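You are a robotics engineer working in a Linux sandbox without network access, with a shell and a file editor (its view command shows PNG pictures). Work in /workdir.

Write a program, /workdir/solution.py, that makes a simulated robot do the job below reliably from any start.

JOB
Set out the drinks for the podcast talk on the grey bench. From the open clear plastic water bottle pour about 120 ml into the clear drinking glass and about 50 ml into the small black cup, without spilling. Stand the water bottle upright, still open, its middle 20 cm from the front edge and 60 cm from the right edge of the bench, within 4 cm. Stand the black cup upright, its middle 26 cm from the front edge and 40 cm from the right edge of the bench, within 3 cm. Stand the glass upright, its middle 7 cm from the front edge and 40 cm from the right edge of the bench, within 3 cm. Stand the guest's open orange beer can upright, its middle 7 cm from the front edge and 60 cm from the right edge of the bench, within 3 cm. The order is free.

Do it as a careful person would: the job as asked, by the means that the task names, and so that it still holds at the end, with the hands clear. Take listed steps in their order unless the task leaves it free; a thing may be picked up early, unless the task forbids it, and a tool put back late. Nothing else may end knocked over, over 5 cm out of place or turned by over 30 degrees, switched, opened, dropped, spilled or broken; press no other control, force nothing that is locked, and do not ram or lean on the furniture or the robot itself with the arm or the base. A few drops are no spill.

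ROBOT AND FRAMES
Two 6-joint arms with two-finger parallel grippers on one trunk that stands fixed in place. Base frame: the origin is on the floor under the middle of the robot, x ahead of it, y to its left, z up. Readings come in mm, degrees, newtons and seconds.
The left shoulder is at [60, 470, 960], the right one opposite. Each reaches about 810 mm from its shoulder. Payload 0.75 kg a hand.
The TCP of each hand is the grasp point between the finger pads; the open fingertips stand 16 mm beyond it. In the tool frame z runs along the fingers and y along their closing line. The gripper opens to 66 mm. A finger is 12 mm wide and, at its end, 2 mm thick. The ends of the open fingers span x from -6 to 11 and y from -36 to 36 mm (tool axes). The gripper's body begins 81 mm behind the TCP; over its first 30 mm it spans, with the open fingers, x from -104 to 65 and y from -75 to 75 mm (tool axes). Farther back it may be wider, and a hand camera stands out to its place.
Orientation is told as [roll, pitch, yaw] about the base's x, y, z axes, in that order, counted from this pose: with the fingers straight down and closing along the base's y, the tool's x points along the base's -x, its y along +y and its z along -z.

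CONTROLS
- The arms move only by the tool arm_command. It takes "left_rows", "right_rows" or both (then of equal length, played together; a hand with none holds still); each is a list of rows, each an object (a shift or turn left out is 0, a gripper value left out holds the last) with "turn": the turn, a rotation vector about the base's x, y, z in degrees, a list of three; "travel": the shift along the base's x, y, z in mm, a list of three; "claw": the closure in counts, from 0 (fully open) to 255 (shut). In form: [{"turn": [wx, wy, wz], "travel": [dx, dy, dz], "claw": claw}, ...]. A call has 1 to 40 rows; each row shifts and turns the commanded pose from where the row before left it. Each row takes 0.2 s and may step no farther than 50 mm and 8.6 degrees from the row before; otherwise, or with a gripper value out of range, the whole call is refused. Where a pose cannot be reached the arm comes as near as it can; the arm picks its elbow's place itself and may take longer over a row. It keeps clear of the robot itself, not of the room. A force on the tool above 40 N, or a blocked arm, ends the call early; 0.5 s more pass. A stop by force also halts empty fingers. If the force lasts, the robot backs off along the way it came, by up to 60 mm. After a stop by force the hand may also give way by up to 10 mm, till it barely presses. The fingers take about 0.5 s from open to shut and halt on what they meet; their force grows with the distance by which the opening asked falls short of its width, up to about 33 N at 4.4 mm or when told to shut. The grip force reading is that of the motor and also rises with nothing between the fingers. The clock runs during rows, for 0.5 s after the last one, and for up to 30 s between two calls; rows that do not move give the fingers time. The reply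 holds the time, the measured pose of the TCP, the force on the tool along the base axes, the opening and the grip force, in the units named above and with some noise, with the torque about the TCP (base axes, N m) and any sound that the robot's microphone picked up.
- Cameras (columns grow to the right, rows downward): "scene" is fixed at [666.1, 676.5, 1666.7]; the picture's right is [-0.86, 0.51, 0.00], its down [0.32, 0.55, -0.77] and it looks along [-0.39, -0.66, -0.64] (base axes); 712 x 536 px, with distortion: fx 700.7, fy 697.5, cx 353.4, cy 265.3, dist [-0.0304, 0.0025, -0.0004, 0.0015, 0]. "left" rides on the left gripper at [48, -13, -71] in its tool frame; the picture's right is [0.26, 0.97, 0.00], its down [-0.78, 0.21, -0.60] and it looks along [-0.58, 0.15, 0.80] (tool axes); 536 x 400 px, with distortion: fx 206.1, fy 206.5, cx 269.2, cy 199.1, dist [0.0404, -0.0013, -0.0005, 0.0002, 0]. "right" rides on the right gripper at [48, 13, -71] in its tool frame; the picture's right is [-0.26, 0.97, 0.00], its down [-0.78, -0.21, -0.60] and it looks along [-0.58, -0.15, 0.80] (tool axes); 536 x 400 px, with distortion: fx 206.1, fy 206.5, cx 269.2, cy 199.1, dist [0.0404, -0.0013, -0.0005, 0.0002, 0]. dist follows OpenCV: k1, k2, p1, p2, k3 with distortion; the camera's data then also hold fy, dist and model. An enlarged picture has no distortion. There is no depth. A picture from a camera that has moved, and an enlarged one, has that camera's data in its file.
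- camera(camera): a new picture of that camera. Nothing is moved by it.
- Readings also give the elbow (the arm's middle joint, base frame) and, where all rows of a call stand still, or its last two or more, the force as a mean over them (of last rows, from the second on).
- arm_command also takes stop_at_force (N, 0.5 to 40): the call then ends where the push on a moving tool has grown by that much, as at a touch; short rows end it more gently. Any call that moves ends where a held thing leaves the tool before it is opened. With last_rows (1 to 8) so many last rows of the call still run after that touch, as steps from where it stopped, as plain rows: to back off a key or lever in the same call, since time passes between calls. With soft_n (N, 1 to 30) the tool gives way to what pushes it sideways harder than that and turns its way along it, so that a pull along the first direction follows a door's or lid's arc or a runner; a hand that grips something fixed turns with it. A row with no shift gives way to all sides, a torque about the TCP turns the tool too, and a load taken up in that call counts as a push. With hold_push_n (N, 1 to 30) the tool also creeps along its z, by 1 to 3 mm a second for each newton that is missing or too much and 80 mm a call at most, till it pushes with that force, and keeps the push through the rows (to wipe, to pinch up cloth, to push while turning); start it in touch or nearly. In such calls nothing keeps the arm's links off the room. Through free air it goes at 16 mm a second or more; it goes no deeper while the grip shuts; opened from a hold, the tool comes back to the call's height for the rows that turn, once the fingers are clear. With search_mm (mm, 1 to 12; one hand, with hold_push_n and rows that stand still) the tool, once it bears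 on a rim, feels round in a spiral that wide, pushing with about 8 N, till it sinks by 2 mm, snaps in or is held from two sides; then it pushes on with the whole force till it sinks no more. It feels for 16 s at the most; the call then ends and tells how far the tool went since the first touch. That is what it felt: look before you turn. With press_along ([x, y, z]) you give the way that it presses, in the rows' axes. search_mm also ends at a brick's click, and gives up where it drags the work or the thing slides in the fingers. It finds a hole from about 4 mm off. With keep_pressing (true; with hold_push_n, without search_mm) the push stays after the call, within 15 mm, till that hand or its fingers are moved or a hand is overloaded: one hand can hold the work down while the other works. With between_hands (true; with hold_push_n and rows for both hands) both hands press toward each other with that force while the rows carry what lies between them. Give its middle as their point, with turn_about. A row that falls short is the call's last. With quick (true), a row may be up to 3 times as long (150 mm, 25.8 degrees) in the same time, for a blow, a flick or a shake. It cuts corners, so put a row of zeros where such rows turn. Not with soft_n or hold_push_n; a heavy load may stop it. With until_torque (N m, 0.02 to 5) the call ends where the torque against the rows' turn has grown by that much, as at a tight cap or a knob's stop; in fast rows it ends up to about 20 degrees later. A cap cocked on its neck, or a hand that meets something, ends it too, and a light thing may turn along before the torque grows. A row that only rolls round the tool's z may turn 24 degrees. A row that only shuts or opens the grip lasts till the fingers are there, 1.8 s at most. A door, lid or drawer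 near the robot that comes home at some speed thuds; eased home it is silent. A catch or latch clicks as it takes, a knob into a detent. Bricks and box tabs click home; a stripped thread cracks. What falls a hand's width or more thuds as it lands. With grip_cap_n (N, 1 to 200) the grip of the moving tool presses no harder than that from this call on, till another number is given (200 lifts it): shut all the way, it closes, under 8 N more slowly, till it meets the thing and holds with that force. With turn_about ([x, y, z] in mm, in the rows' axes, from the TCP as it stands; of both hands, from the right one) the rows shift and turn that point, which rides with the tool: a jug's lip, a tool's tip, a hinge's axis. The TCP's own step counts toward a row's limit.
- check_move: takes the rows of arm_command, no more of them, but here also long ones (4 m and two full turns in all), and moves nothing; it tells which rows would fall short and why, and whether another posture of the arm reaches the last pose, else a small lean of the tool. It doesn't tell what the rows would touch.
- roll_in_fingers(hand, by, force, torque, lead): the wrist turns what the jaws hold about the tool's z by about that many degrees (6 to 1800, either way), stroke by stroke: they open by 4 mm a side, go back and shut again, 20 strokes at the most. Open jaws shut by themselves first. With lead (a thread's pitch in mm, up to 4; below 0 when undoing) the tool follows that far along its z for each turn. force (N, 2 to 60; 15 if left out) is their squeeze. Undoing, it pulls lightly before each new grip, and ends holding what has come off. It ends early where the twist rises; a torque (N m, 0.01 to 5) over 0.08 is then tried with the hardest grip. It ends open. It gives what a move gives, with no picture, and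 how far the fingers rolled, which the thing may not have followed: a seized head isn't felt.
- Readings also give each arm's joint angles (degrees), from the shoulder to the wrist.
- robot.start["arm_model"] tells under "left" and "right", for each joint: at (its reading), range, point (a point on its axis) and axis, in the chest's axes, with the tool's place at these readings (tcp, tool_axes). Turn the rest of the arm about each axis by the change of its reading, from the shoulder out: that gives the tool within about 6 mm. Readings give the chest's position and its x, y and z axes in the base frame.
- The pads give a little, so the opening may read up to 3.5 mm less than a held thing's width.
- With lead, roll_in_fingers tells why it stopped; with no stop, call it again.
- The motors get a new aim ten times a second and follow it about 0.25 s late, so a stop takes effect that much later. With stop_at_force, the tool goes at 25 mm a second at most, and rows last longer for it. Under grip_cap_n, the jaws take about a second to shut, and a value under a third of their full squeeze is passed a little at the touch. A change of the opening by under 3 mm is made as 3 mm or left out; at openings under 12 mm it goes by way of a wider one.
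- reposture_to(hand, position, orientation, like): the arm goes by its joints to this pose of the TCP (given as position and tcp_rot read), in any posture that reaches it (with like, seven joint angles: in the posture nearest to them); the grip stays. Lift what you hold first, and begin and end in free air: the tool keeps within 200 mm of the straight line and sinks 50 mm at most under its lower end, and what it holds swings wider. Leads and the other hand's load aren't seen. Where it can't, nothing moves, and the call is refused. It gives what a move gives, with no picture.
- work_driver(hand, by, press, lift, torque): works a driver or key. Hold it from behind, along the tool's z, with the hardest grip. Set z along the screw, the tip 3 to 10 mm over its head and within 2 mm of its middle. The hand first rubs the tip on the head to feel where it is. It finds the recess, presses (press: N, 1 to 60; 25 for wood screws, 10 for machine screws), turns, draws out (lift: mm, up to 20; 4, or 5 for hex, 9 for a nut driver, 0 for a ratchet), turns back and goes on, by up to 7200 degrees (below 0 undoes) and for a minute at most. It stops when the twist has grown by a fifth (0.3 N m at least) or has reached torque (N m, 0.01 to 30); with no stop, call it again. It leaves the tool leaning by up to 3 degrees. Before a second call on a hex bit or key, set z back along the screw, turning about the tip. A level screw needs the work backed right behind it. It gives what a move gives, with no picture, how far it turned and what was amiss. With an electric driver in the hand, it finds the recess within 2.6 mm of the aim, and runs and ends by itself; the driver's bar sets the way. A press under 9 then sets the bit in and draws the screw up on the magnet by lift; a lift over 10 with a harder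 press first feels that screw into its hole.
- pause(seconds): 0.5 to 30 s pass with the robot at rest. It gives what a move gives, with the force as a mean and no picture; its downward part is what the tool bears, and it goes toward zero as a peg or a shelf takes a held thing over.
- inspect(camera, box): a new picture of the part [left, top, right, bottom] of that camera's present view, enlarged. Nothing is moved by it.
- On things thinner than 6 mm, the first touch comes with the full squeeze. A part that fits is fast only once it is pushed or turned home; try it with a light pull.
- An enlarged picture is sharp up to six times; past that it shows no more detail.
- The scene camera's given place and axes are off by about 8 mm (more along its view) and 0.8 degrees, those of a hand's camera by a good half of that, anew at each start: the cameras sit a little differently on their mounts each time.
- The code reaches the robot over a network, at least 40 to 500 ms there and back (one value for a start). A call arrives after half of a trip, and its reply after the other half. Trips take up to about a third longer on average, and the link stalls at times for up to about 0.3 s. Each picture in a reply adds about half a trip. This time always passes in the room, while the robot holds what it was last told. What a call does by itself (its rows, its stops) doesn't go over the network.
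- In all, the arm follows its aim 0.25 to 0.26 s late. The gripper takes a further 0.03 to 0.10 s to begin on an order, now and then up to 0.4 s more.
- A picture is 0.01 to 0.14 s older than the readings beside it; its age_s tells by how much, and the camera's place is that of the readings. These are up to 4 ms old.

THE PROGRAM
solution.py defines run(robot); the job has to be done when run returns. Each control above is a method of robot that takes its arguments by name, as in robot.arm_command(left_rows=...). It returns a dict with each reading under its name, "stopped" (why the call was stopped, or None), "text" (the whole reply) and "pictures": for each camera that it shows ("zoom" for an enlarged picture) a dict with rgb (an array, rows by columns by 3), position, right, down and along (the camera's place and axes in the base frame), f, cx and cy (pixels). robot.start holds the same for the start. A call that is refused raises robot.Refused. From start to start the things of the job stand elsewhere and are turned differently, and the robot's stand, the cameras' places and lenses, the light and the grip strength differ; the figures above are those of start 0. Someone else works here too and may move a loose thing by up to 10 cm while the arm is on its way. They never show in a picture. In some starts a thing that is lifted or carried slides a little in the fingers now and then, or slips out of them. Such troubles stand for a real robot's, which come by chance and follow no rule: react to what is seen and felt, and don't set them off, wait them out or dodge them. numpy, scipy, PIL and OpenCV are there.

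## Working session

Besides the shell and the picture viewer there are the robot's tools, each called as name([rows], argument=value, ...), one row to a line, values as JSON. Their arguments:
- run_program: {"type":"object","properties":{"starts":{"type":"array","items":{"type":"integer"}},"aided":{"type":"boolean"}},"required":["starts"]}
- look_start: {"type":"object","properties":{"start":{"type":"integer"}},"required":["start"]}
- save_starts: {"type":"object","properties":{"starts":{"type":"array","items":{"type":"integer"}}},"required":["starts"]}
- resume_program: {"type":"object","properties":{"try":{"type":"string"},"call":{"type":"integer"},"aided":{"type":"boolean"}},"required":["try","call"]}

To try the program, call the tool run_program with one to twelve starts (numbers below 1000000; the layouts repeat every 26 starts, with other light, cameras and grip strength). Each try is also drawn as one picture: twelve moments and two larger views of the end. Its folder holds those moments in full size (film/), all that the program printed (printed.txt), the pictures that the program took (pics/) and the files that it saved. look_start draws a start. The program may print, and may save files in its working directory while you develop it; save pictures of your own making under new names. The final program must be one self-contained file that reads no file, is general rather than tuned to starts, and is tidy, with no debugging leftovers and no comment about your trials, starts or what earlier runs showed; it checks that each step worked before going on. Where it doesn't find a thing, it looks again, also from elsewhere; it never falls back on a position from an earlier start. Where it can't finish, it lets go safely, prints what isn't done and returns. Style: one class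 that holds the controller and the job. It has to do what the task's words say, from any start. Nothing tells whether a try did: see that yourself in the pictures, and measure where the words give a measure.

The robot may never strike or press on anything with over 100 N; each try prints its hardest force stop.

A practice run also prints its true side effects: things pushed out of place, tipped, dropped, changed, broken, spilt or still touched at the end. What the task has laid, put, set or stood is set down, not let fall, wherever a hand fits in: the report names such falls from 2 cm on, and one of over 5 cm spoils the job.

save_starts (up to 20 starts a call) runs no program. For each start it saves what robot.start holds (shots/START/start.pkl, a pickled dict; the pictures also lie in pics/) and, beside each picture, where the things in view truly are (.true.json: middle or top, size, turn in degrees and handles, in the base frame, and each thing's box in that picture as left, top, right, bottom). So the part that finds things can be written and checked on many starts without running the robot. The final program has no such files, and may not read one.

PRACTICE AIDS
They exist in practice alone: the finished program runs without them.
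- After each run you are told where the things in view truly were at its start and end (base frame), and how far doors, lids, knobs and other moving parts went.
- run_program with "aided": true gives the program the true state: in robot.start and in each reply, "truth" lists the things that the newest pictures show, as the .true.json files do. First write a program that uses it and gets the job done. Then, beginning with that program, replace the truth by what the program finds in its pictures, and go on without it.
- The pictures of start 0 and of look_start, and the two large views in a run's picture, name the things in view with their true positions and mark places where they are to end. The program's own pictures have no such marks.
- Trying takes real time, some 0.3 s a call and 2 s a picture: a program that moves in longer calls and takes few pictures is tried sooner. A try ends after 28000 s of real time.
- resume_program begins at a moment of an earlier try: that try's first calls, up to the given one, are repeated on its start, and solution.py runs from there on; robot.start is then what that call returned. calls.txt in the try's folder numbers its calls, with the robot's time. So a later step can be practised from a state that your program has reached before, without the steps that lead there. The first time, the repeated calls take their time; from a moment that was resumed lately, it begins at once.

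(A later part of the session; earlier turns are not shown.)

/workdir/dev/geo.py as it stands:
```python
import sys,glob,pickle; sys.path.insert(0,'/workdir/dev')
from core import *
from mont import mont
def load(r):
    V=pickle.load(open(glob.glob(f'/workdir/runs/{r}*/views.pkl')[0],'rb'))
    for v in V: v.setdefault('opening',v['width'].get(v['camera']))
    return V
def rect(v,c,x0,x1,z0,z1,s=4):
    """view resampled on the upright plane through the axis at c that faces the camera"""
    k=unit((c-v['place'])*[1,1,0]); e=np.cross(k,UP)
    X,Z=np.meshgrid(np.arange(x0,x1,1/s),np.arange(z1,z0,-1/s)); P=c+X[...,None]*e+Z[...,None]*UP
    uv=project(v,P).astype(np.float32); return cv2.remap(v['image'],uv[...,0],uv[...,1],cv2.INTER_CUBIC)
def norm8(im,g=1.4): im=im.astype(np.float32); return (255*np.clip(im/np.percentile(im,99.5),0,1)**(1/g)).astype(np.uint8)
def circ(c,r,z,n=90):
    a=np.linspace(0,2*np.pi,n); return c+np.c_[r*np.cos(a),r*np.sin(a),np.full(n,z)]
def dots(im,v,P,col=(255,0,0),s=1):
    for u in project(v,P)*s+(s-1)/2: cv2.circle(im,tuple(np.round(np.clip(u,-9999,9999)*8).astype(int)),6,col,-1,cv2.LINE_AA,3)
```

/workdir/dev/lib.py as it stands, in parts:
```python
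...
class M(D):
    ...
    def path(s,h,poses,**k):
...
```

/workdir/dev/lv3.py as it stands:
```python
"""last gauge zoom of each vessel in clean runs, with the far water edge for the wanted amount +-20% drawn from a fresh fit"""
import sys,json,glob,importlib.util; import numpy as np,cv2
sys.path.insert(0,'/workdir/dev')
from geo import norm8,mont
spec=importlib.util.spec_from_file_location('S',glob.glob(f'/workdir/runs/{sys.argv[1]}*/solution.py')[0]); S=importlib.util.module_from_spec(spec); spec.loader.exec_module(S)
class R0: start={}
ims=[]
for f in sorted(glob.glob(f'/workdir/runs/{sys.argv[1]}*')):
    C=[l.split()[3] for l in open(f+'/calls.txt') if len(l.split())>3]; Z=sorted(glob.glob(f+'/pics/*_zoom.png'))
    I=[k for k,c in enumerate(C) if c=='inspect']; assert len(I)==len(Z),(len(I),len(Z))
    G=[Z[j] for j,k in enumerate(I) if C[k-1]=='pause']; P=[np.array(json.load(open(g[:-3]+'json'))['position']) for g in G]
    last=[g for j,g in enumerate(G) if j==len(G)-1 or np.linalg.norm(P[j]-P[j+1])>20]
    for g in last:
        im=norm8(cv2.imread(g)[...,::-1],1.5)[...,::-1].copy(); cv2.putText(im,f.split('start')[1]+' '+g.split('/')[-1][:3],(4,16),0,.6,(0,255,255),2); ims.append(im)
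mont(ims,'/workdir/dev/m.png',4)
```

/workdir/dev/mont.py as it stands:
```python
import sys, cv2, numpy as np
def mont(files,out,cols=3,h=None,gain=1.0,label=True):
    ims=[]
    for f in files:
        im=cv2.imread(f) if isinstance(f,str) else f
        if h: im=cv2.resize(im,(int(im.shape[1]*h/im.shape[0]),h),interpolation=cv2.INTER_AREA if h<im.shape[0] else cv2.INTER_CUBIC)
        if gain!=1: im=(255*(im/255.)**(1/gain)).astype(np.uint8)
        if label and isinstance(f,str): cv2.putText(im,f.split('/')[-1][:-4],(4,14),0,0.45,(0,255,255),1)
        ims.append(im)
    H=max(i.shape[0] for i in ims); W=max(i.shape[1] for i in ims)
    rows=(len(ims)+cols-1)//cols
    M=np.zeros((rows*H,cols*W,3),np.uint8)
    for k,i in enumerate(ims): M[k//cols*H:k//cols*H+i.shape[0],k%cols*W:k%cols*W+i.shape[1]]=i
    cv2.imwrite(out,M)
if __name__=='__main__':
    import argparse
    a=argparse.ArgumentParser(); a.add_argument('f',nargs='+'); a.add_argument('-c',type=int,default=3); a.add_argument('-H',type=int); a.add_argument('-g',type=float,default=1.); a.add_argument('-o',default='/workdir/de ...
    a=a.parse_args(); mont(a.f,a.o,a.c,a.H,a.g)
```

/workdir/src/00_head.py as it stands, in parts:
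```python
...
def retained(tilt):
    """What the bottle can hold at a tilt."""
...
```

run_program(starts=[6140,6147,6154,6161])

```text
start 6140: the program ran to its end; ended at 769 s after 442 calls; force stops 0; side effects: none; picture: runs/062_start6140/film.png
truly, at the start (base frame, mm): water bottle middle [622.0, 48.0, 1021.0], turned -151.0 degrees; glass middle [569.0, -159.0, 961.0], turned 9.0 degrees; mixing cup middle [402.0, -166.0, 940.0], turned 85.0 degrees; open beer can middle [408.0, 256.0, 972.0], turned 44.0 degrees; green spray bottle trigger middle [678.0, 524.0, 1105.0], turned to -0.0 degrees (shut 0.0, open 20.0); green spray bottle middle [647.0, 513.0, 1032.0], turned -160.0 degrees; hair dryer middle [667.0, 318.0, 942.0], turned -90.0 degrees; face towel middle [521.0, -426.0, 918.0], its own corners [[366.0, -267.0, 918.0], [363.0, -570.0, 921.0], [667.0, -578.0, 918.0], [669.0, -276.0, 918.0]], 100% lying open
truly, at the end (base frame, mm): water bottle middle [484.0, 0.0, 1021.0], turned -132.0 degrees; glass middle [357.0, -198.0, 961.0], turned 23.0 degrees; mixing cup middle [539.0, -198.0, 940.0], turned 140.0 degrees; open beer can middle [363.0, -8.0, 972.0], turned 19.0 degrees; lid middle [550.0, 130.0, 921.0], turned -90.0 degrees; face towel middle [521.0, -426.0, 918.0], its own corners [[366.0, -267.0, 918.0], [363.0, -570.0, 921.0], [667.0, -578.0, 918.0], [669.0, -276.0, 918.0]], 100% lying open
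truly, parts that move: green spray bottle trigger turns from 0 (shut) to 20 (open) degrees: -0 at the start, -0 to -0 on the way, -0 at the end; towel warmer door turns from 0 (shut) to 88 (open) degrees: -0 at the start, -0 to -0 on the way, -0 at the end; UV steriliser power key slides from 0 (shut) to 2 (open) mm: -0 at the start, -0 to -0 on the way, -0 at the end; UV steriliser door turns from 0 (shut) to 88 (open) degrees: -0 at the start, -0 to -0 on the way, -0 at the end; towel warmer power key slides from 0 (shut) to 2 (open) mm: -0 at the start, -0 to -0 on the way, -0 at the end; hair dryer switch slides from 0 (shut) to 12 (open) mm: 0 at the start, 0 to 0 on the way, 0 at the end; stock cabinet top drawer slides from 0 (shut) to 430 (open) mm: 0 at the start, 0 to 0 on the way, 0 at the end; stock cabinet second drawer slides from 0 (shut) to 430 (open) mm: 0 at the start, 0 to 0 on the way, 0 at the end
Done: 120 ml in the glass, 51 ml in the cup.

start 6147: the program ran to its end; ended at 608 s after 311 calls; force stops 0; side effects: none; picture: runs/062_start6147/film.png
truly, at the start (base frame, mm): water bottle middle [469.0, -51.0, 1021.0], turned -87.0 degrees; glass middle [430.0, -143.0, 961.0], turned 98.0 degrees; mixing cup middle [322.0, -151.0, 940.0], turned -66.0 degrees; open beer can middle [421.0, 238.0, 972.0], turned -36.0 degrees; green spray bottle trigger middle [628.0, 474.0, 1105.0], turned to -0.0 degrees (shut 0.0, open 20.0); green spray bottle middle [597.0, 463.0, 1032.0], turned -160.0 degrees; hair dryer middle [617.0, 268.0, 942.0], turned -90.0 degrees; cutting comb middle [615.0, 600.0, 917.0], turned 0.0 degrees; desk microphone middle [600.0, 745.0, 1022.0], turned -90.0 degrees; face towel middle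 [471.0, -476.0, 918.0], its own corners [[316.0, -317.0, 918.0], [313.0, -620.0, 921.0], [617.0, -628.0, 918.0], [619.0, -326.0, 918.0]], 100% lying open; neck brush middle [700.0, 525.0, 980.0], turned -90.0 degrees
truly, at the end (base frame, mm): water bottle middle [441.0, -53.0, 1021.0], turned -78.0 degrees; glass middle [310.0, -246.0, 961.0], turned 98.0 degrees; mixing cup middle [502.0, -254.0, 940.0], turned -79.0 degrees; open beer can middle [309.0, -57.0, 972.0], turned -68.0 degrees; lid middle [500.0, 80.0, 921.0], turned -90.0 degrees; face towel middle [471.0, -476.0, 918.0], its own corners [[316.0, -317.0, 918.0], [313.0, -620.0, 921.0], [617.0, -628.0, 918.0], [619.0, -326.0, 918.0]], 100% lying open
truly, parts that move: green spray bottle trigger turns from 0 (shut) to 20 (open) degrees: -0 at the start, -0 to -0 on the way, -0 at the end; towel warmer door turns from 0 (shut) to 88 (open) degrees: -0 at the start, -0 to -0 on the way, -0 at the end; stock cabinet top drawer slides from 0 (shut) to 430 (open) mm: 0 at the start, 0 to 0 on the way, 0 at the end; towel warmer power key slides from 0 (shut) to 2 (open) mm: -0 at the start, -0 to -0 on the way, -0 at the end; UV steriliser power key slides from 0 (shut) to 2 (open) mm: -0 at the start, -0 to -0 on the way, -0 at the end; UV steriliser door turns from 0 (shut) to 88 (open) degrees: -0 at the start, -0 to -0 on the way, -0 at the end; hair dryer switch slides from 0 (shut) to 12 (open) mm: 0 at the start, 0 to 0 on the way, 0 at the end; stock cabinet second drawer slides from 0 (shut) to 430 (open) mm: 0 at the start, 0 to 0 on the way, 0 at the end
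Done: 120 ml in the glass, 53 ml in the cup.

start 6154: the program ran to its end; ended at 496 s after 330 calls; force stops 0; side effects: none; picture: runs/062_start6154/film.png
truly, at the start (base frame, mm): water bottle middle [560.0, -60.0, 1021.0], turned -1.0 degrees; glass middle [571.0, -175.0, 961.0], turned 128.0 degrees; mixing cup middle [331.0, -185.0, 940.0], turned 21.0 degrees; open beer can middle [353.0, 252.0, 972.0], turned -14.0 degrees; green spray bottle trigger middle [628.0, 474.0, 1105.0], turned to -0.0 degrees (shut 0.0, open 20.0); green spray bottle middle [598.0, 463.0, 1032.0], turned -160.0 degrees; foam windscreen middle [600.0, 745.0, 1126.0], turned -90.0 degrees; hair dryer middle [617.0, 268.0, 942.0], turned -90.0 degrees; cutting comb middle [615.0, 600.0, 917.0], turned 0.0 degrees; desk microphone middle [600.0, 745.0, 1022.0], turned -90.0 degrees; neck brush middle [700.0, 525.0, 980.0], turned -90.0 degrees; hair dryer switch middle [612.0, 227.0, 968.0], slid to 0.0 (shut 0.0, open 12.0); face towel middle [471.0, -476.0, 918.0], its own corners [[316.0, -317.0, 918.0], [313.0, -620.0, 921.0], [617.0, -628.0, 918.0], [619.0, -326.0, 918.0]], 100% lying open
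truly, at the end (base frame, mm): water bottle middle [438.0, -47.0, 1021.0], turned 2.0 degrees; glass middle [314.0, -234.0, 961.0], turned 118.0 degrees; mixing cup middle [503.0, -249.0, 940.0], turned -2.0 degrees; open beer can middle [313.0, -51.0, 972.0], turned -41.0 degrees; lid middle [500.0, 80.0, 921.0], turned -90.0 degrees; face towel middle [471.0, -476.0, 918.0], its own corners [[316.0, -317.0, 918.0], [313.0, -620.0, 921.0], [617.0, -628.0, 918.0], [619.0, -326.0, 918.0]], 100% lying open; hair dryer middle [617.0, 268.0, 942.0], turned -90.0 degrees
truly, parts that move: green spray bottle trigger turns from 0 (shut) to 20 (open) degrees: -0 at the start, -0 to -0 on the way, -0 at the end; hair dryer switch slides from 0 (shut) to 12 (open) mm: 0 at the start, 0 to 0 on the way, 0 at the end; towel warmer door turns from 0 (shut) to 88 (open) degrees: -0 at the start, -0 to -0 on the way, -0 at the end; towel warmer power key slides from 0 (shut) to 2 (open) mm: -0 at the start, -0 to -0 on the way, -0 at the end; UV steriliser power key slides from 0 (shut) to 2 (open) mm: -0 at the start, -0 to -0 on the way, -0 at the end; UV steriliser door turns from 0 (shut) to 88 (open) degrees: -0 at the start, -0 to -0 on the way, -0 at the end; stock cabinet top drawer slides from 0 (shut) to 430 (open) mm: 0 at the start, 0 to 0 on the way, 0 at the end; stock cabinet second drawer slides from 0 (shut) to 430 (open) mm: 0 at the start, 0 to 0 on the way, 0 at the end
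Done: 122 ml in the glass, 52 ml in the cup.

start 6161: the program ran to its end; ended at 568 s after 349 calls; force stops 0; side effects: none; picture: runs/062_start6161/film.png
truly, at the start (base frame, mm): water bottle middle [588.0, -24.0, 1021.0], turned 97.0 degrees; glass middle [548.0, -155.0, 961.0], turned 16.0 degrees; mixing cup middle [328.0, -65.0, 940.0], turned 170.0 degrees; open beer can middle [463.0, 141.0, 972.0], turned 5.0 degrees; face towel middle [521.0, -426.0, 918.0], its own corners [[366.0, -267.0, 918.0], [363.0, -570.0, 921.0], [667.0, -578.0, 918.0], [669.0, -276.0, 918.0]], 100% lying open; green spray bottle trigger middle [678.0, 524.0, 1105.0], turned to -0.0 degrees (shut 0.0, open 20.0); green spray bottle middle [647.0, 513.0, 1032.0], turned -160.0 degrees; hair dryer middle [667.0, 318.0, 942.0], turned -90.0 degrees
truly, at the end (base frame, mm): water bottle middle [487.0, 1.0, 1021.0], turned 126.0 degrees; glass middle [361.0, -200.0, 961.0], turned 29.0 degrees; mixing cup middle [548.0, -195.0, 940.0], turned 133.0 degrees; open beer can middle [364.0, -2.0, 972.0], turned -14.0 degrees; lid middle [550.0, 130.0, 921.0], turned -90.0 degrees; face towel middle [521.0, -426.0, 918.0], its own corners [[366.0, -267.0, 918.0], [363.0, -570.0, 921.0], [667.0, -578.0, 918.0], [669.0, -276.0, 918.0]], 100% lying open
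truly, parts that move: green spray bottle trigger turns from 0 (shut) to 20 (open) degrees: -0 at the start, -0 to -0 on the way, -0 at the end; towel warmer door turns from 0 (shut) to 88 (open) degrees: -0 at the start, -0 to -0 on the way, -0 at the end; UV steriliser power key slides from 0 (shut) to 2 (open) mm: -0 at the start, -0 to -0 on the way, -0 at the end; UV steriliser door turns from 0 (shut) to 88 (open) degrees: -0 at the start, -0 to -0 on the way, -0 at the end; towel warmer power key slides from 0 (shut) to 2 (open) mm: -0 at the start, -0 to -0 on the way, -0 at the end; hair dryer switch slides from 0 (shut) to 12 (open) mm: 0 at the start, 0 to 0 on the way, 0 at the end; stock cabinet top drawer slides from 0 (shut) to 430 (open) mm: 0 at the start, 0 to 0 on the way, 0 at the end; stock cabinet second drawer slides from 0 (shut) to 430 (open) mm: 0 at the start, 0 to 0 on the way, 0 at the end
Done: 118 ml in the glass, 48 ml in the cup.
```

```bash
cd /workdir; cat dev/chk.py; python3 dev/chk.py 6140,484,0,357,-198,539,-198,363,-8 6147,441,-53,310,-246,502,-254,309,-57 6154,438,-47,314,-234,503,-249,313,-51 6161,487,1,361,-200,548,-195,364,-2; python3 dev/lv3.py 062; python3 dev/sips.py 062
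```

```text
"""paste-free check: end positions vs goals from 'name x y' lists is done by hand; this prints layout corners"""
import sys
C={}
for l in open('/tmp/real.txt'):
    k=int(l.split()[0]); C[k]=[float(x) for x in l.split('[')[1].split(']')[0].split()]
G={"bottle":(200,600),"glass":(70,400),"cup":(260,400),"can":(70,600)}
for a in sys.argv[1:]:
    s,*v=[int(x) for x in a.split(',')]; c=C[s%26]
    print(s,s%26,c,{n:round(((v[2*i]-c[0]-g[0])**2+(v[2*i+1]-c[1]-g[1])**2)**.5) for i,(n,g) in enumerate(G.items())})
6140 4 [290.0, -600.0] {'bottle': 6, 'glass': 4, 'cup': 11, 'can': 9}
6147 11 [240.0, -650.0] {'bottle': 3, 'glass': 4, 'cup': 4, 'can': 7}
6154 18 [240.0, -650.0] {'bottle': 4, 'glass': 16, 'cup': 3, 'can': 3}
6161 25 [290.0, -600.0] {'bottle': 3, 'glass': 1, 'cup': 5, 'can': 4}
== 6140 Done: 120 ml in the glass, 51 ml in the cup.
  glass: | 61.8: 0 | 71.3: 0 | 74.3: 0 | 77.0: 0 | 79.8: 20 20 | 81.4: 47 47 | 83.3: 78 78 | 83.8: 99 100 | 84.4: 112 112 | 84.4: 112 112 | 84.4: 113 113 | 84.4: 116 116 | 6.1: 119 119
  cup: | 80.6: 2 | 81.3: 10 10 | 83.8: 45 45 | 83.4: 46 46 | 83.4: 46 46 | 83.9: 48 48 | 3.7: 51 51
== 6147 Done: 120 ml in the glass, 53 ml in the cup.
  glass: | 65.2: 0 | 73.9: 0 | 77.5: 0 | 79.8: 0 | 82.3: 15 15 | 84.1: 46 45 | 85.1: 63 62 | 85.8: 90 90 | 86.9: 104 105 | 87.2: 109 109 | 87.2: 112 112 | 87.3: 116 116 | 2.2: 120 121
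  cup: | 88.0: 15 15 | 89.1: 35 35 35 35 | 6.0: 57 57 56
== 6154 Done: 122 ml in the glass, 52 ml in the cup.
  glass: | 62.0: 0 | 71.2: 0 | 75.4: 0 | 77.4: 17 16 | 79.8: 46 45 | 81.3: 74 73 | 82.3: 98 98 | 82.2: 105 106 | 82.6: 110 110 | 83.3: 116 116 | 2.3: 122 122
  cup: | 84.1: 3 3 3 4 4 | 85.0: 23 23 | 86.0: 37 37 | 86.0: 38 38 | 85.9: 43 43 | 86.8: 48 48 | 2.7: 53 52
== 6161 Done: 118 ml in the glass, 48 ml in the cup.
  glass: | 62.0: 0 | 72.0: 0 | 75.4: 0 | 78.0: 0 | 80.6: 23 22 | 82.0: 47 47 | 83.4: 79 79 | 84.2: 99 100 | 84.8: 115 115 | 84.5: 115 115 | 84.4: 116 116 | 0.5: 117 117
  cup: | 85.1: 9 9 | 86.6: 23 23 | 87.3: 41 40 | 86.9: 41 41 | 87.8: 45 45 | 1.2: 49 49
```

View /workdir/dev/m.png

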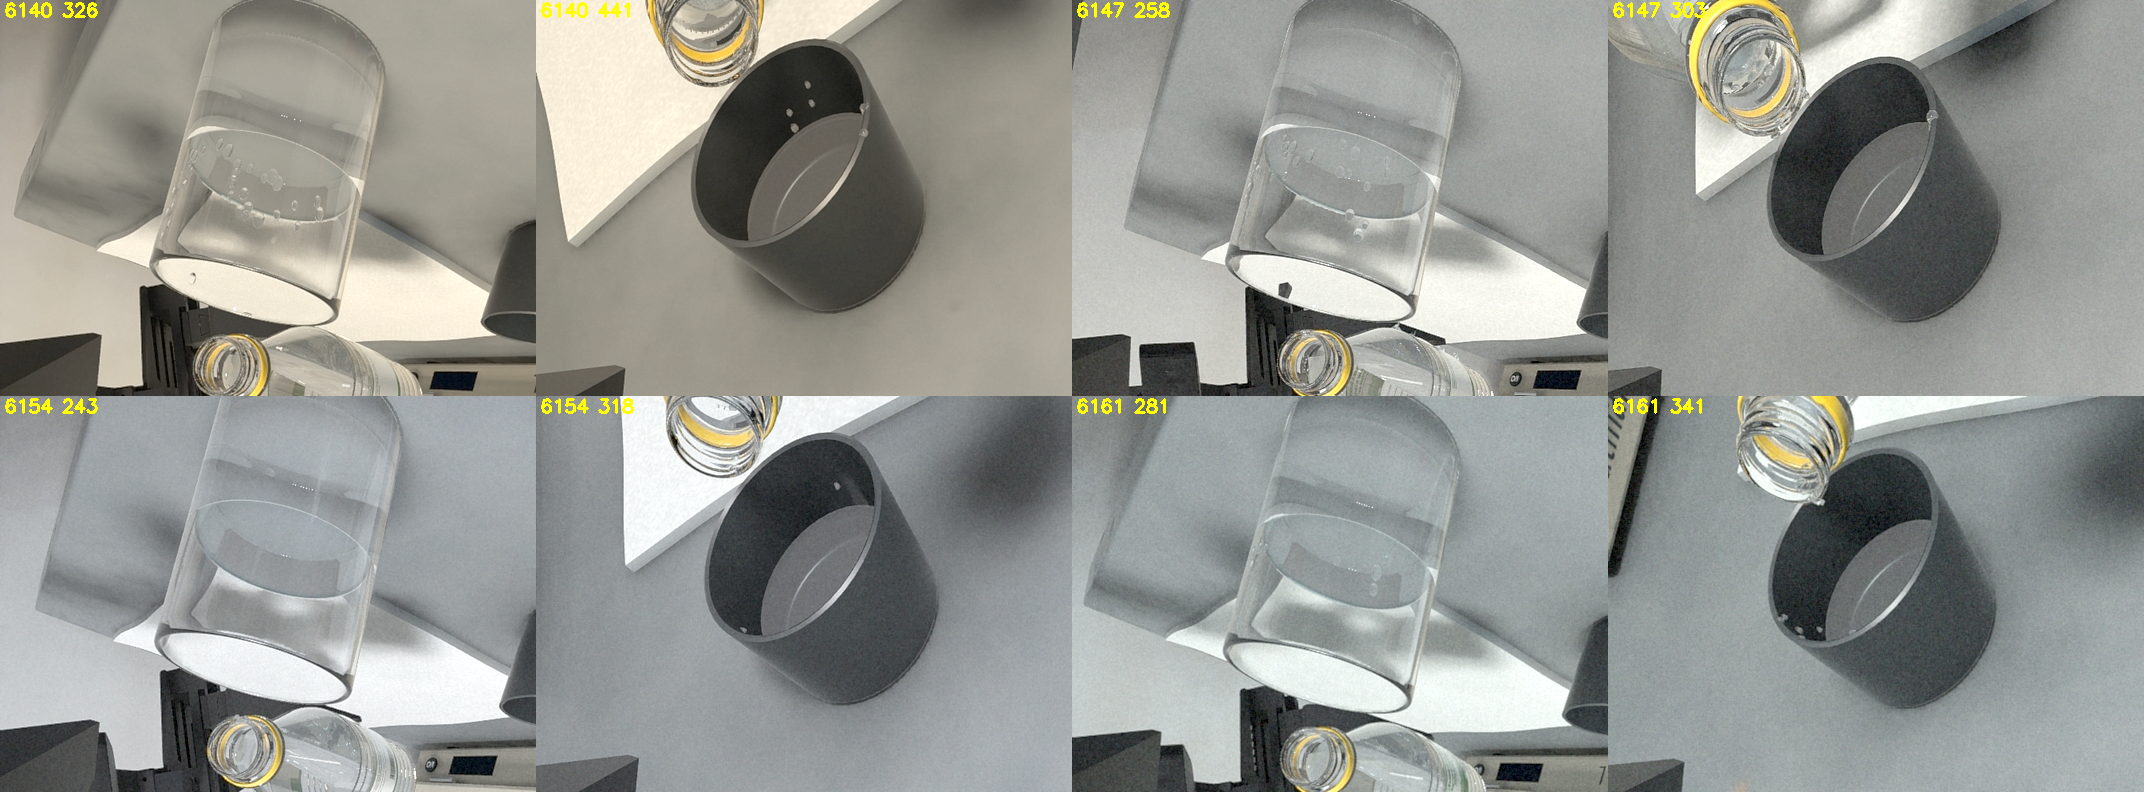

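View /workdir/runs/062_start6140/film.png

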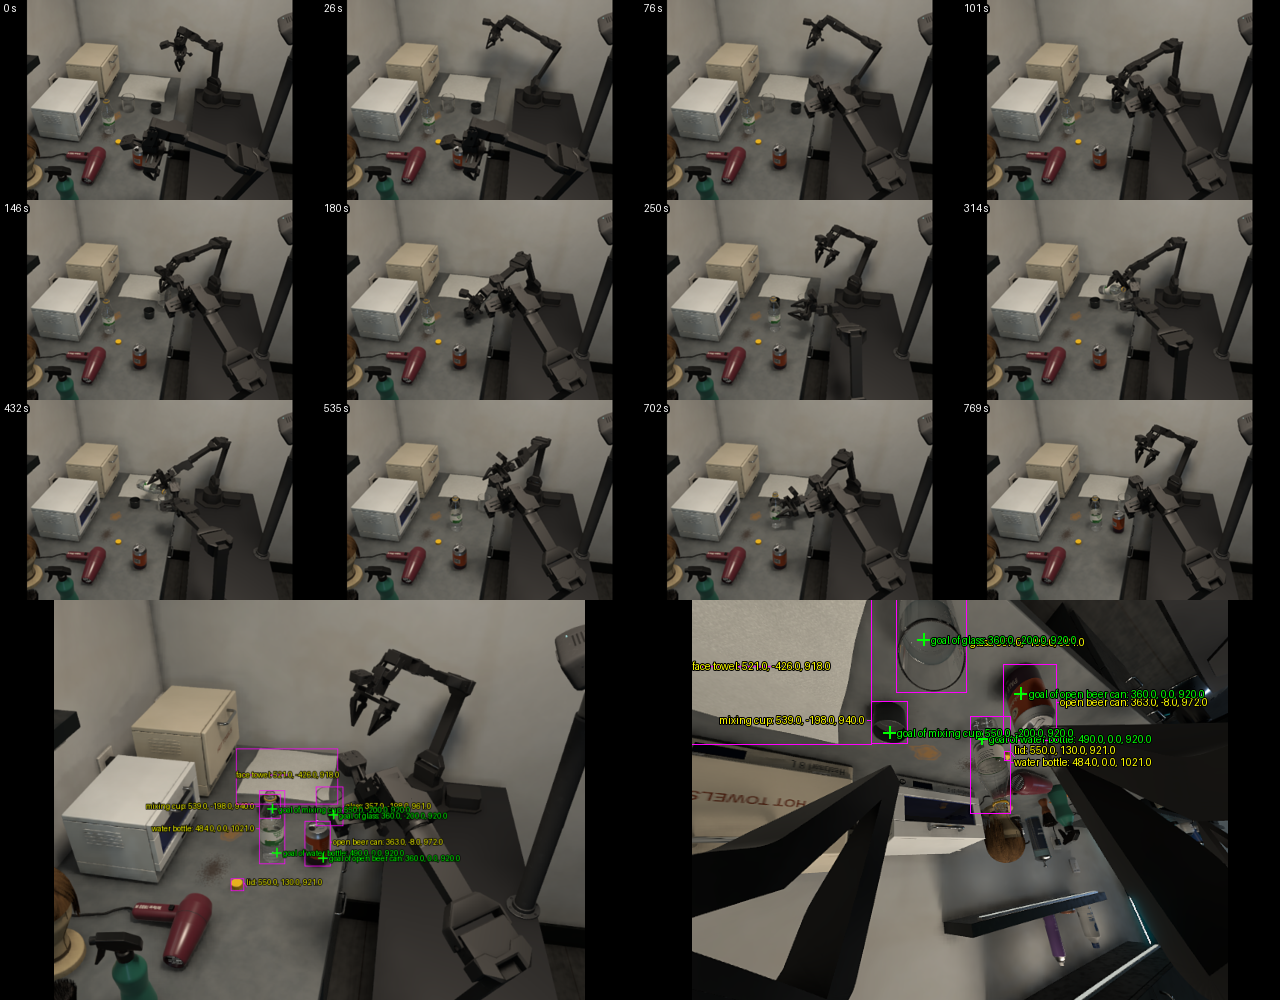

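```bash
cd /workdir && ls runs/062_start6140/film; python3 - <<'E'
import sys,glob; sys.path.insert(0,'dev')
import cv2,numpy as np
from geo import norm8,mont
F=sorted(glob.glob('runs/062_start6140/film/*'))
a=cv2.imread('runs/062_start6140/pics/000_scene.png') if glob.glob('runs/062_start6140/pics/000_scene.png') else cv2.imread(F[0])
S=[f for f in F if 'scene' in f] or F
ims=[cv2.resize(norm8(cv2.imread(f)[...,::-1],1.5)[...,::-1][200:440,120:440],None,fx=2,fy=2,interpolation=cv2.INTER_CUBIC) for f in (S[0],S[6],S[11])]
mont(ims,'dev/m.png',3)
E
cat > dev/mc.py <<'E'
import sys; sys.path.insert(0,'/tmp'); import final_next as S, numpy as np
T=np.arange(55,103,.25); R=np.array([S.retained(t) for t in T]); ret=lambda t:np.interp(t,T,R)
def job(rng,thr,short,fac=.6,cap=(28,20),margin=35):
    V=rng.uniform(280,420); brink=ret(55); out=[]
    for want,mx,sh in((120,cap[0],short[0]),(50,cap[1],short[1])):
        bias=rng.normal(0,.7); brink+=margin; have=0; read=0; n=0
        while read<want-sh:
            sip=np.clip(fac*(want-read),4,mx); tilt=np.interp(1.7*sip-brink,-R,T)+rng.normal(0,.25)
            if rng.random()<.05: bias+=rng.choice([-.7,.7])
            H=max(V-ret(tilt+bias+rng.normal(0,.12)),0)
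            g=.75*H if sip>thr else .3*max(H-5,0)*(1+H/100)
            V-=g; have+=g; new=have+rng.normal(0,.5) if have>7 else 0
            brink=ret(tilt)+.7*max(new-read,0); read=new; n+=1
        out+=[have,n]
    return out
for thr,short,fac in((0,(5,4),.6),(9,(3,2.5),.6),(12,(3,2.5),.6),(15,(3,2.5),.6),(18,(3,2.5),.6),(21,(3,2.5),.6),(99,(3,2.5),.6),(12,(3,2.5),.5),(15,(3,2.5),.5),(99,(3,2.5),.4)):
    rng=np.random.default_rng(1); X=np.array([job(rng,thr,short,fac) for _ in range(4000)])
    print(thr,short,fac,'glass',np.percentile(X[:,0],[1,50,99,99.9]).round(0),'n %.1f'%X[:,1].mean(),'cup',np.percentile(X[:,2],[1,50,95,99,99.9]).round(0),'n %.1f'%X[:,3].mean(),'>57: %.1f%% >60: %.2f%%'%((X[:,2]>57).mean()*100,(X[:,2]>60).mean()*100))
E
python3 dev/mc.py
```

```text
00_0s.png
01_26s.png
02_76s.png
03_101s.png
04_146s.png
05_180s.png
06_250s.png
07_314s.png
08_432s.png
09_535s.png
10_702s.png
11_769s.png
0 (5, 4) 0.6 glass [115. 119. 131. 137.] n 9.5 cup [46. 50. 58. 62. 68.] n 5.3 >57: 6.6% >60: 2.20%
9 (3, 2.5) 0.6 glass [116. 119. 128. 131.] n 11.0 cup [47. 50. 55. 59. 67.] n 6.3 >57: 2.2% >60: 0.65%
12 (3, 2.5) 0.6 glass [116. 119. 129. 132.] n 11.0 cup [47. 50. 55. 59. 66.] n 6.3 >57: 2.4% >60: 0.60%
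15 (3, 2.5) 0.6 glass [117. 120. 129. 133.] n 10.9 cup [47. 50. 55. 59. 66.] n 6.1 >57: 2.4% >60: 0.83%
18 (3, 2.5) 0.6 glass [117. 120. 128. 133.] n 10.7 cup [47. 50. 56. 59. 71.] n 6.0 >57: 2.5% >60: 0.62%
21 (3, 2.5) 0.6 glass [117. 120. 128. 132.] n 10.6 cup [47. 50. 56. 59. 63.] n 5.0 >57: 2.8% >60: 0.75%
99 (3, 2.5) 0.6 glass [117. 120. 129. 133.] n 9.6 cup [47. 50. 56. 60. 65.] n 5.0 >57: 3.3% >60: 0.85%
12 (3, 2.5) 0.5 glass [116. 119. 128. 132.] n 11.6 cup [47. 50. 55. 59. 64.] n 6.8 >57: 2.2% >60: 0.60%
15 (3, 2.5) 0.5 glass [117. 120. 128. 133.] n 11.4 cup [47. 50. 56. 59. 67.] n 6.5 >57: 2.7% >60: 0.78%
99 (3, 2.5) 0.4 glass [117. 120. 128. 133.] n 11.1 cup [47. 50. 55. 58. 62.] n 6.3 >57: 2.0% >60: 0.43%
```

View /workdir/dev/m.png

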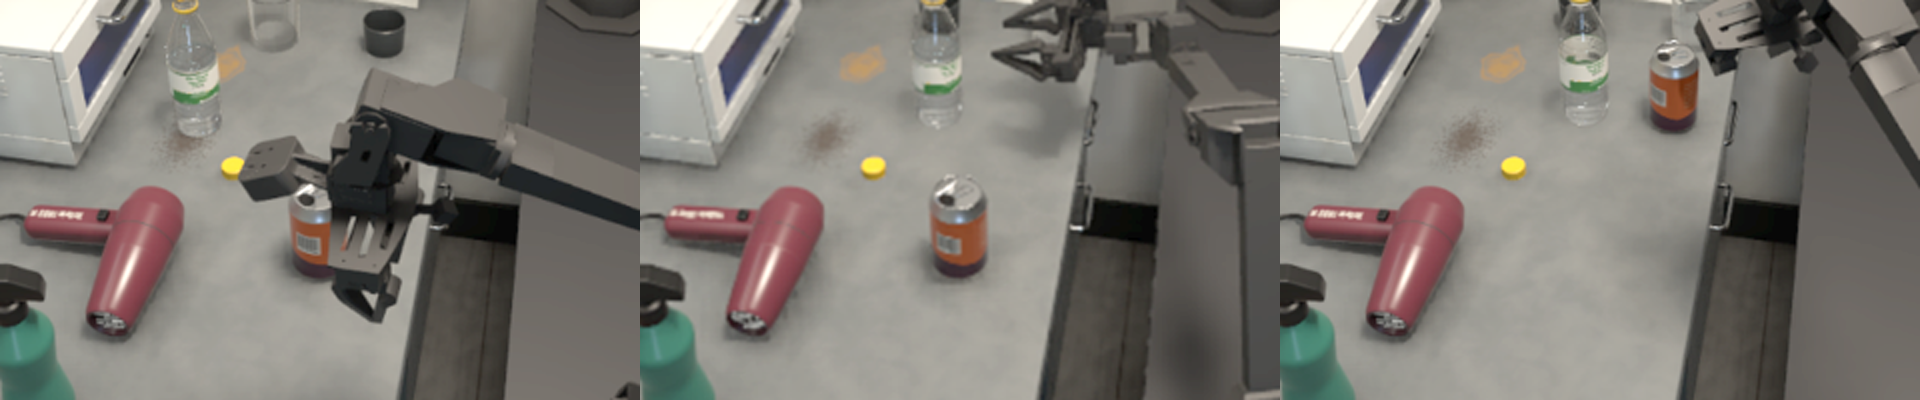

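run_program(starts=[6168,6175,6182,6189])

```text
start 6168: the program ran to its end; ended at 482 s after 318 calls; force stops 0; side effects: none; picture: runs/063_start6168/film.png
truly, at the start (base frame, mm): water bottle middle [572.0, -99.0, 1021.0], turned 20.0 degrees; glass middle [551.0, -244.0, 961.0], turned -179.0 degrees; mixing cup middle [418.0, -251.0, 940.0], turned -95.0 degrees; open beer can middle [342.0, 142.0, 972.0], turned -87.0 degrees; green spray bottle trigger middle [628.0, 474.0, 1105.0], turned to -0.0 degrees (shut 0.0, open 20.0); green spray bottle middle [598.0, 463.0, 1032.0], turned -160.0 degrees; face towel middle [471.0, -476.0, 918.0], its own corners [[316.0, -317.0, 918.0], [313.0, -620.0, 921.0], [617.0, -628.0, 918.0], [619.0, -326.0, 918.0]], 100% lying open; hair dryer middle [617.0, 268.0, 942.0], turned -90.0 degrees; cutting comb middle [615.0, 600.0, 917.0], turned 0.0 degrees; neck brush middle [700.0, 525.0, 980.0], turned -90.0 degrees; desk microphone middle [600.0, 745.0, 1022.0], turned -90.0 degrees; hair dryer switch middle [612.0, 227.0, 968.0], slid to 0.0 (shut 0.0, open 12.0); towel warmer door middle [691.0, -445.0, 1062.0], turned to -0.0 degrees (shut 0.0, open 88.0)
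truly, at the end (base frame, mm): water bottle middle [436.0, -52.0, 1021.0], turned 18.0 degrees; glass middle [311.0, -247.0, 961.0], turned -160.0 degrees; mixing cup middle [500.0, -251.0, 940.0], turned -126.0 degrees; open beer can middle [310.0, -51.0, 972.0], turned -102.0 degrees; lid middle [500.0, 80.0, 921.0], turned -90.0 degrees; face towel middle [471.0, -476.0, 918.0], its own corners [[316.0, -317.0, 918.0], [313.0, -620.0, 921.0], [617.0, -628.0, 918.0], [619.0, -326.0, 918.0]], 100% lying open; hair dryer middle [617.0, 268.0, 942.0], turned -90.0 degrees
truly, parts that move: green spray bottle trigger turns from 0 (shut) to 20 (open) degrees: -0 at the start, -0 to -0 on the way, -0 at the end; hair dryer switch slides from 0 (shut) to 12 (open) mm: 0 at the start, 0 to 0 on the way, 0 at the end; towel warmer door turns from 0 (shut) to 88 (open) degrees: -0 at the start, -0 to -0 on the way, -0 at the end; stock cabinet top drawer slides from 0 (shut) to 430 (open) mm: 0 at the start, 0 to 0 on the way, 0 at the end; towel warmer power key slides from 0 (shut) to 2 (open) mm: -0 at the start, -0 to -0 on the way, -0 at the end; UV steriliser power key slides from 0 (shut) to 2 (open) mm: -0 at the start, -0 to -0 on the way, -0 at the end; UV steriliser door turns from 0 (shut) to 88 (open) degrees: -0 at the start, -0 to -0 on the way, -0 at the end; stock cabinet second drawer slides from 0 (shut) to 430 (open) mm: 0 at the start, 0 to 0 on the way, 0 at the end
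Done: 118 ml in the glass, 49 ml in the cup.

start 6175: the program ran to its end; ended at 547 s after 359 calls; force stops 0; side effects: none; picture: runs/063_start6175/film.png
truly, at the start (base frame, mm): water bottle middle [526.0, -60.0, 1021.0], turned 154.0 degrees; glass middle [388.0, -163.0, 961.0], turned 0.0 degrees; mixing cup middle [287.0, -74.0, 940.0], turned 2.0 degrees; open beer can middle [326.0, 245.0, 972.0], turned -90.0 degrees; green spray bottle trigger middle [628.0, 474.0, 1105.0], turned to -0.0 degrees (shut 0.0, open 20.0); green spray bottle middle [598.0, 463.0, 1032.0], turned -160.0 degrees; foam windscreen middle [600.0, 745.0, 1126.0], turned -90.0 degrees; hair dryer middle [617.0, 268.0, 942.0], turned -90.0 degrees; cutting comb middle [615.0, 600.0, 917.0], turned 0.0 degrees; desk microphone middle [600.0, 745.0, 1022.0], turned -90.0 degrees; neck brush middle [700.0, 525.0, 980.0], turned -90.0 degrees; lid middle [500.0, 80.0, 921.0], turned -90.0 degrees
truly, at the end (base frame, mm): water bottle middle [439.0, -49.0, 1021.0], turned 158.0 degrees; glass middle [314.0, -250.0, 961.0], turned 4.0 degrees; mixing cup middle [503.0, -249.0, 940.0], turned -20.0 degrees; open beer can middle [310.0, -54.0, 972.0], turned -114.0 degrees; hair dryer middle [617.0, 268.0, 942.0], turned -90.0 degrees; hair dryer switch middle [612.0, 227.0, 968.0], slid to 0.0 (shut 0.0, open 12.0); green spray bottle trigger middle [628.0, 474.0, 1105.0], turned to -0.0 degrees (shut 0.0, open 20.0); lid middle [500.0, 80.0, 921.0], turned -90.0 degrees; green spray bottle middle [598.0, 463.0, 1032.0], turned -160.0 degrees
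truly, parts that move: green spray bottle trigger turns from 0 (shut) to 20 (open) degrees: -0 at the start, -0 to -0 on the way, -0 at the end; towel warmer door turns from 0 (shut) to 88 (open) degrees: -0 at the start, -0 to -0 on the way, -0 at the end; stock cabinet top drawer slides from 0 (shut) to 430 (open) mm: 0 at the start, 0 to 0 on the way, 0 at the end; towel warmer power key slides from 0 (shut) to 2 (open) mm: -0 at the start, -0 to -0 on the way, -0 at the end; UV steriliser power key slides from 0 (shut) to 2 (open) mm: -0 at the start, -0 to -0 on the way, -0 at the end; UV steriliser door turns from 0 (shut) to 88 (open) degrees: -0 at the start, -0 to -0 on the way, -0 at the end; hair dryer switch slides from 0 (shut) to 12 (open) mm: 0 at the start, 0 to 0 on the way, 0 at the end; stock cabinet second drawer slides from 0 (shut) to 430 (open) mm: 0 at the start, 0 to 0 on the way, 0 at the end
Done: 118 ml in the glass, 60 ml in the cup.

start 6182: the program ran to its end; ended at 555 s after 365 calls; force stops 0; side effects: none; picture: runs/063_start6182/film.png
truly, at the start (base frame, mm): water bottle middle [468.0, -19.0, 1021.0], turned -144.0 degrees; glass middle [528.0, -240.0, 961.0], turned 117.0 degrees; mixing cup middle [309.0, -185.0, 940.0], turned -68.0 degrees; open beer can middle [279.0, 115.0, 972.0], turned 96.0 degrees; green spray bottle trigger middle [628.0, 474.0, 1105.0], turned to -0.0 degrees (shut 0.0, open 20.0); green spray bottle middle [598.0, 463.0, 1032.0], turned -160.0 degrees; face towel middle [471.0, -476.0, 918.0], its own corners [[316.0, -317.0, 918.0], [313.0, -620.0, 921.0], [617.0, -628.0, 918.0], [619.0, -326.0, 918.0]], 100% lying open; foam windscreen middle [600.0, 745.0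, 1126.0], turned -90.0 degrees; hair dryer middle [617.0, 268.0, 942.0], turned -90.0 degrees; cutting comb middle [615.0, 600.0, 917.0], turned 0.0 degrees; desk microphone middle [600.0, 745.0, 1022.0], turned -90.0 degrees; neck brush middle [700.0, 525.0, 980.0], turned -90.0 degrees; hair dryer switch middle [612.0, 227.0, 968.0], slid to 0.0 (shut 0.0, open 12.0)
truly, at the end (base frame, mm): water bottle middle [441.0, -52.0, 1021.0], turned -144.0 degrees; glass middle [316.0, -254.0, 961.0], turned 136.0 degrees; mixing cup middle [498.0, -250.0, 940.0], turned -91.0 degrees; open beer can middle [310.0, -57.0, 972.0], turned 90.0 degrees; face towel middle [471.0, -476.0, 918.0], its own corners [[316.0, -317.0, 918.0], [313.0, -620.0, 921.0], [617.0, -628.0, 918.0], [619.0, -326.0, 918.0]], 100% lying open; towel warmer door middle [691.0, -445.0, 1062.0], turned to -0.0 degrees (shut 0.0, open 88.0)
truly, parts that move: green spray bottle trigger turns from 0 (shut) to 20 (open) degrees: -0 at the start, -0 to -0 on the way, -0 at the end; hair dryer switch slides from 0 (shut) to 12 (open) mm: 0 at the start, 0 to 0 on the way, 0 at the end; towel warmer door turns from 0 (shut) to 88 (open) degrees: -0 at the start, -0 to -0 on the way, -0 at the end; stock cabinet top drawer slides from 0 (shut) to 430 (open) mm: 0 at the start, 0 to 0 on the way, 0 at the end; towel warmer power key slides from 0 (shut) to 2 (open) mm: -0 at the start, -0 to -0 on the way, -0 at the end; UV steriliser power key slides from 0 (shut) to 2 (open) mm: -0 at the start, -0 to -0 on the way, -0 at the end; UV steriliser door turns from 0 (shut) to 88 (open) degrees: -0 at the start, -0 to -0 on the way, -0 at the end; stock cabinet second drawer slides from 0 (shut) to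 430 (open) mm: 0 at the start, 0 to 0 on the way, 0 at the end
Done: 119 ml in the glass, 49 ml in the cup.

start 6189: the program ran to its end; ended at 515 s after 322 calls; force stops 0; side effects: none; picture: runs/063_start6189/film.png
truly, at the start (base frame, mm): water bottle middle [544.0, -47.0, 1021.0], turned -151.0 degrees; glass middle [606.0, -264.0, 961.0], turned -96.0 degrees; mixing cup middle [331.0, -169.0, 940.0], turned 69.0 degrees; work bench top [660.0, 200.0, 915.0], turned -90.0 degrees; open beer can middle [459.0, 155.0, 972.0], turned -23.0 degrees; green spray bottle trigger middle [678.0, 424.0, 1105.0], turned to -0.0 degrees (shut 0.0, open 20.0); green spray bottle middle [648.0, 413.0, 1032.0], turned -160.0 degrees; foam windscreen middle [650.0, 695.0, 1126.0], turned -90.0 degrees; face towel middle [521.0, -526.0, 918.0], its own corners [[366.0, -367.0, 918.0], [363.0, -670.0, 921.0], [667.0, -678.0, 918.0], [669.0, -376.0, 918.0]], 100% lying open; desk microphone middle [650.0, 695.0, 1022.0], turned -90.0 degrees; cutting comb middle [665.0, 550.0, 917.0], turned 0.0 degrees
truly, at the end (base frame, mm): water bottle middle [488.0, -99.0, 1021.0], turned -152.0 degrees; glass middle [365.0, -303.0, 961.0], turned -79.0 degrees; mixing cup middle [549.0, -300.0, 940.0], turned 36.0 degrees; work bench top [660.0, 200.0, 915.0], turned -90.0 degrees; open beer can middle [363.0, -106.0, 972.0], turned -47.0 degrees; face towel middle [521.0, -526.0, 918.0], its own corners [[366.0, -367.0, 918.0], [363.0, -670.0, 921.0], [667.0, -678.0, 918.0], [669.0, -376.0, 918.0]], 100% lying open
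truly, parts that move: green spray bottle trigger turns from 0 (shut) to 20 (open) degrees: -0 at the start, -0 to -0 on the way, -0 at the end; towel warmer door turns from 0 (shut) to 88 (open) degrees: -0 at the start, -0 to -0 on the way, -0 at the end; UV steriliser door turns from 0 (shut) to 88 (open) degrees: -0 at the start, -0 to -0 on the way, -0 at the end; UV steriliser power key slides from 0 (shut) to 2 (open) mm: -0 at the start, -0 to -0 on the way, -0 at the end; hair dryer switch slides from 0 (shut) to 12 (open) mm: 0 at the start, 0 to 0 on the way, 0 at the end; stock cabinet top drawer slides from 0 (shut) to 430 (open) mm: 0 at the start, 0 to 0 on the way, 0 at the end; towel warmer power key slides from 0 (shut) to 2 (open) mm: -0 at the start, -0 to -0 on the way, -0 at the end; stock cabinet second drawer slides from 0 (shut) to 430 (open) mm: 0 at the start, 0 to 0 on the way, 0 at the end
Done: 121 ml in the glass, 53 ml in the cup.
```

```bash
cd /workdir; python3 dev/chk.py 6168,436,-52,311,-247,500,-251,310,-51 6175,439,-49,314,-250,503,-249,310,-54 6182,441,-52,316,-254,498,-250,310,-57 6189,488,-99,365,-303,549,-300,363,-106; python3 dev/sips.py 063; python3 - <<'E'
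import sys,glob,json; sys.path.insert(0,'dev')
import cv2,numpy as np
from geo import norm8,mont
f='runs/063_start6175'
C=[l.split() for l in open(f+'/calls.txt') if len(l.split())>3]
P=sorted(p for p in glob.glob(f+'/pics/*.png') if not p.split('/')[-1].startswith('000'))
I=[k for k,c in enumerate(C) if c[3] in('inspect','camera')]; pic=dict(zip(I,P))
G=[k for k in I if C[k][3]=='inspect' and C[k-1][3]=='pause']
print(' '.join(c[0]+':'+c[1]+c[3][:3] for c in C[G[-1]-60:G[-1]+3]))
ims=[]
for k in G[-12:]:
    im=norm8(cv2.imread(pic[k])[...,::-1],1.5)[...,::-1].copy()[:340,60:440].copy(); cv2.putText(im,C[k][0],(4,16),0,.6,(0,0,255),2); ims.append(im)
mont(ims,'/workdir/dev/m.png',4)
E
```

```text
6168 6 [240.0, -650.0] {'bottle': 4, 'glass': 3, 'cup': 1, 'can': 1}
6175 13 [240.0, -650.0] {'bottle': 1, 'glass': 4, 'cup': 3, 'can': 4}
6182 20 [240.0, -650.0] {'bottle': 2, 'glass': 7, 'cup': 2, 'can': 7}
6189 1 [290.0, -700.0] {'bottle': 2, 'glass': 6, 'cup': 1, 'can': 7}
== 6168 Done: 118 ml in the glass, 49 ml in the cup.
  glass: | 61.4: 0 | 71.2: 0 | 75.2: 0 | 77.5: 0 | 79.9: 0 | 83.1: 29 28 | 83.3: 49 49 | 86.1: 85 84 | 86.0: 104 104 | 85.9: 105 105 | 87.2: 111 111 | 3.0: 116 116
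  cup: | 89.0: 25 25 | 89.9: 42 41 | 88.9: 41 41 | 89.0: 42 42 | 90.0: 48 47 | 0.8: 54 53
== 6175 Done: 118 ml in the glass, 60 ml in the cup.
  glass: | 60.9: 0 | 69.5: 0 | 72.7: 0 | 76.5: 10 11 | 79.1: 43 44 | 79.2: 65 66 | 81.2: 96 96 | 81.3: 111 111 | 81.0: 112 112 | 81.4: 114 114 | 2.2: 117 117
  cup: | 81.2: 4 | 82.2: 4 | 83.1: 16 17 | 84.7: 34 35 | 4.1: 61 61
== 6182 Done: 119 ml in the glass, 49 ml in the cup.
  glass: | 66.6: 0 | 75.4: 0 | 79.5: 0 | 81.7: 13 13 | 83.5: 42 41 | 85.3: 74 74 | 86.7: 99 99 | 86.9: 114 114 | 86.4: 114 114 | 86.9: 116 116 | 3.5: 118 119
  cup: | 88.1: 10 10 | 89.1: 32 31 | 89.5: 41 41 | 89.6: 43 43 | 89.8: 46 46 | 4.7: 48 48
== 6189 Done: 121 ml in the glass, 53 ml in the cup.
  glass: | 61.9: 0 | 70.6: 0 | 74.4: 0 | 77.7: 0 | 79.6: 17 17 17 | 81.5: 38 39 | 82.4: 67 67 | 84.1: 96 96 | 84.2: 107 107 | 84.5: 110 110 | 85.0: 116 116 | 1.0: 121 121
  cup: | 84.9: 13 13 | 86.1: 32 32 | 86.3: 34 33 34 | 86.9: 45 45 | 86.9: 46 46 | 1.6: 49 49
237:361.2ins 238:361.4ins 239:361.6ins 240:364.4arm 241:364.5ins 242:367.0arm 243:367.8arm 244:368.6arm 245:368.9ins 246:373.1arm 247:373.2ins 248:373.4ins 249:373.6ins 250:374.9cam 251:377.2arm 252:379.2arm 253:380.0cam 254:387.3arm 255:387.4cam 256:389.4arm 257:392.1rep 258:392.9arm 259:393.0ins 260:401.9arm 261:402.1ins 262:402.7cam 263:405.3arm 264:407.4pau 265:409.2arm 266:411.4pau 267:411.5ins 268:412.0cam 269:415.2arm 270:417.3pau 271:419.1arm 272:421.3pau 273:421.4ins 274:422.0cam 275:425.6arm 276:427.7pau 277:429.6arm 278:431.7pau 279:431.8ins 280:434.4pau 281:434.5ins 282:435.1cam 283:438.2arm 284:440.4pau 285:442.2arm 286:444.3pau 287:444.4ins 288:447.1pau 289:447.2ins 290:447.7cam 291:451.2arm 292:453.4pau 293:455.2arm 294:457.3pau 295:457.4ins 296:460.0pau 297:460.2ins 298:469.2arm 299:471.4rep
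```

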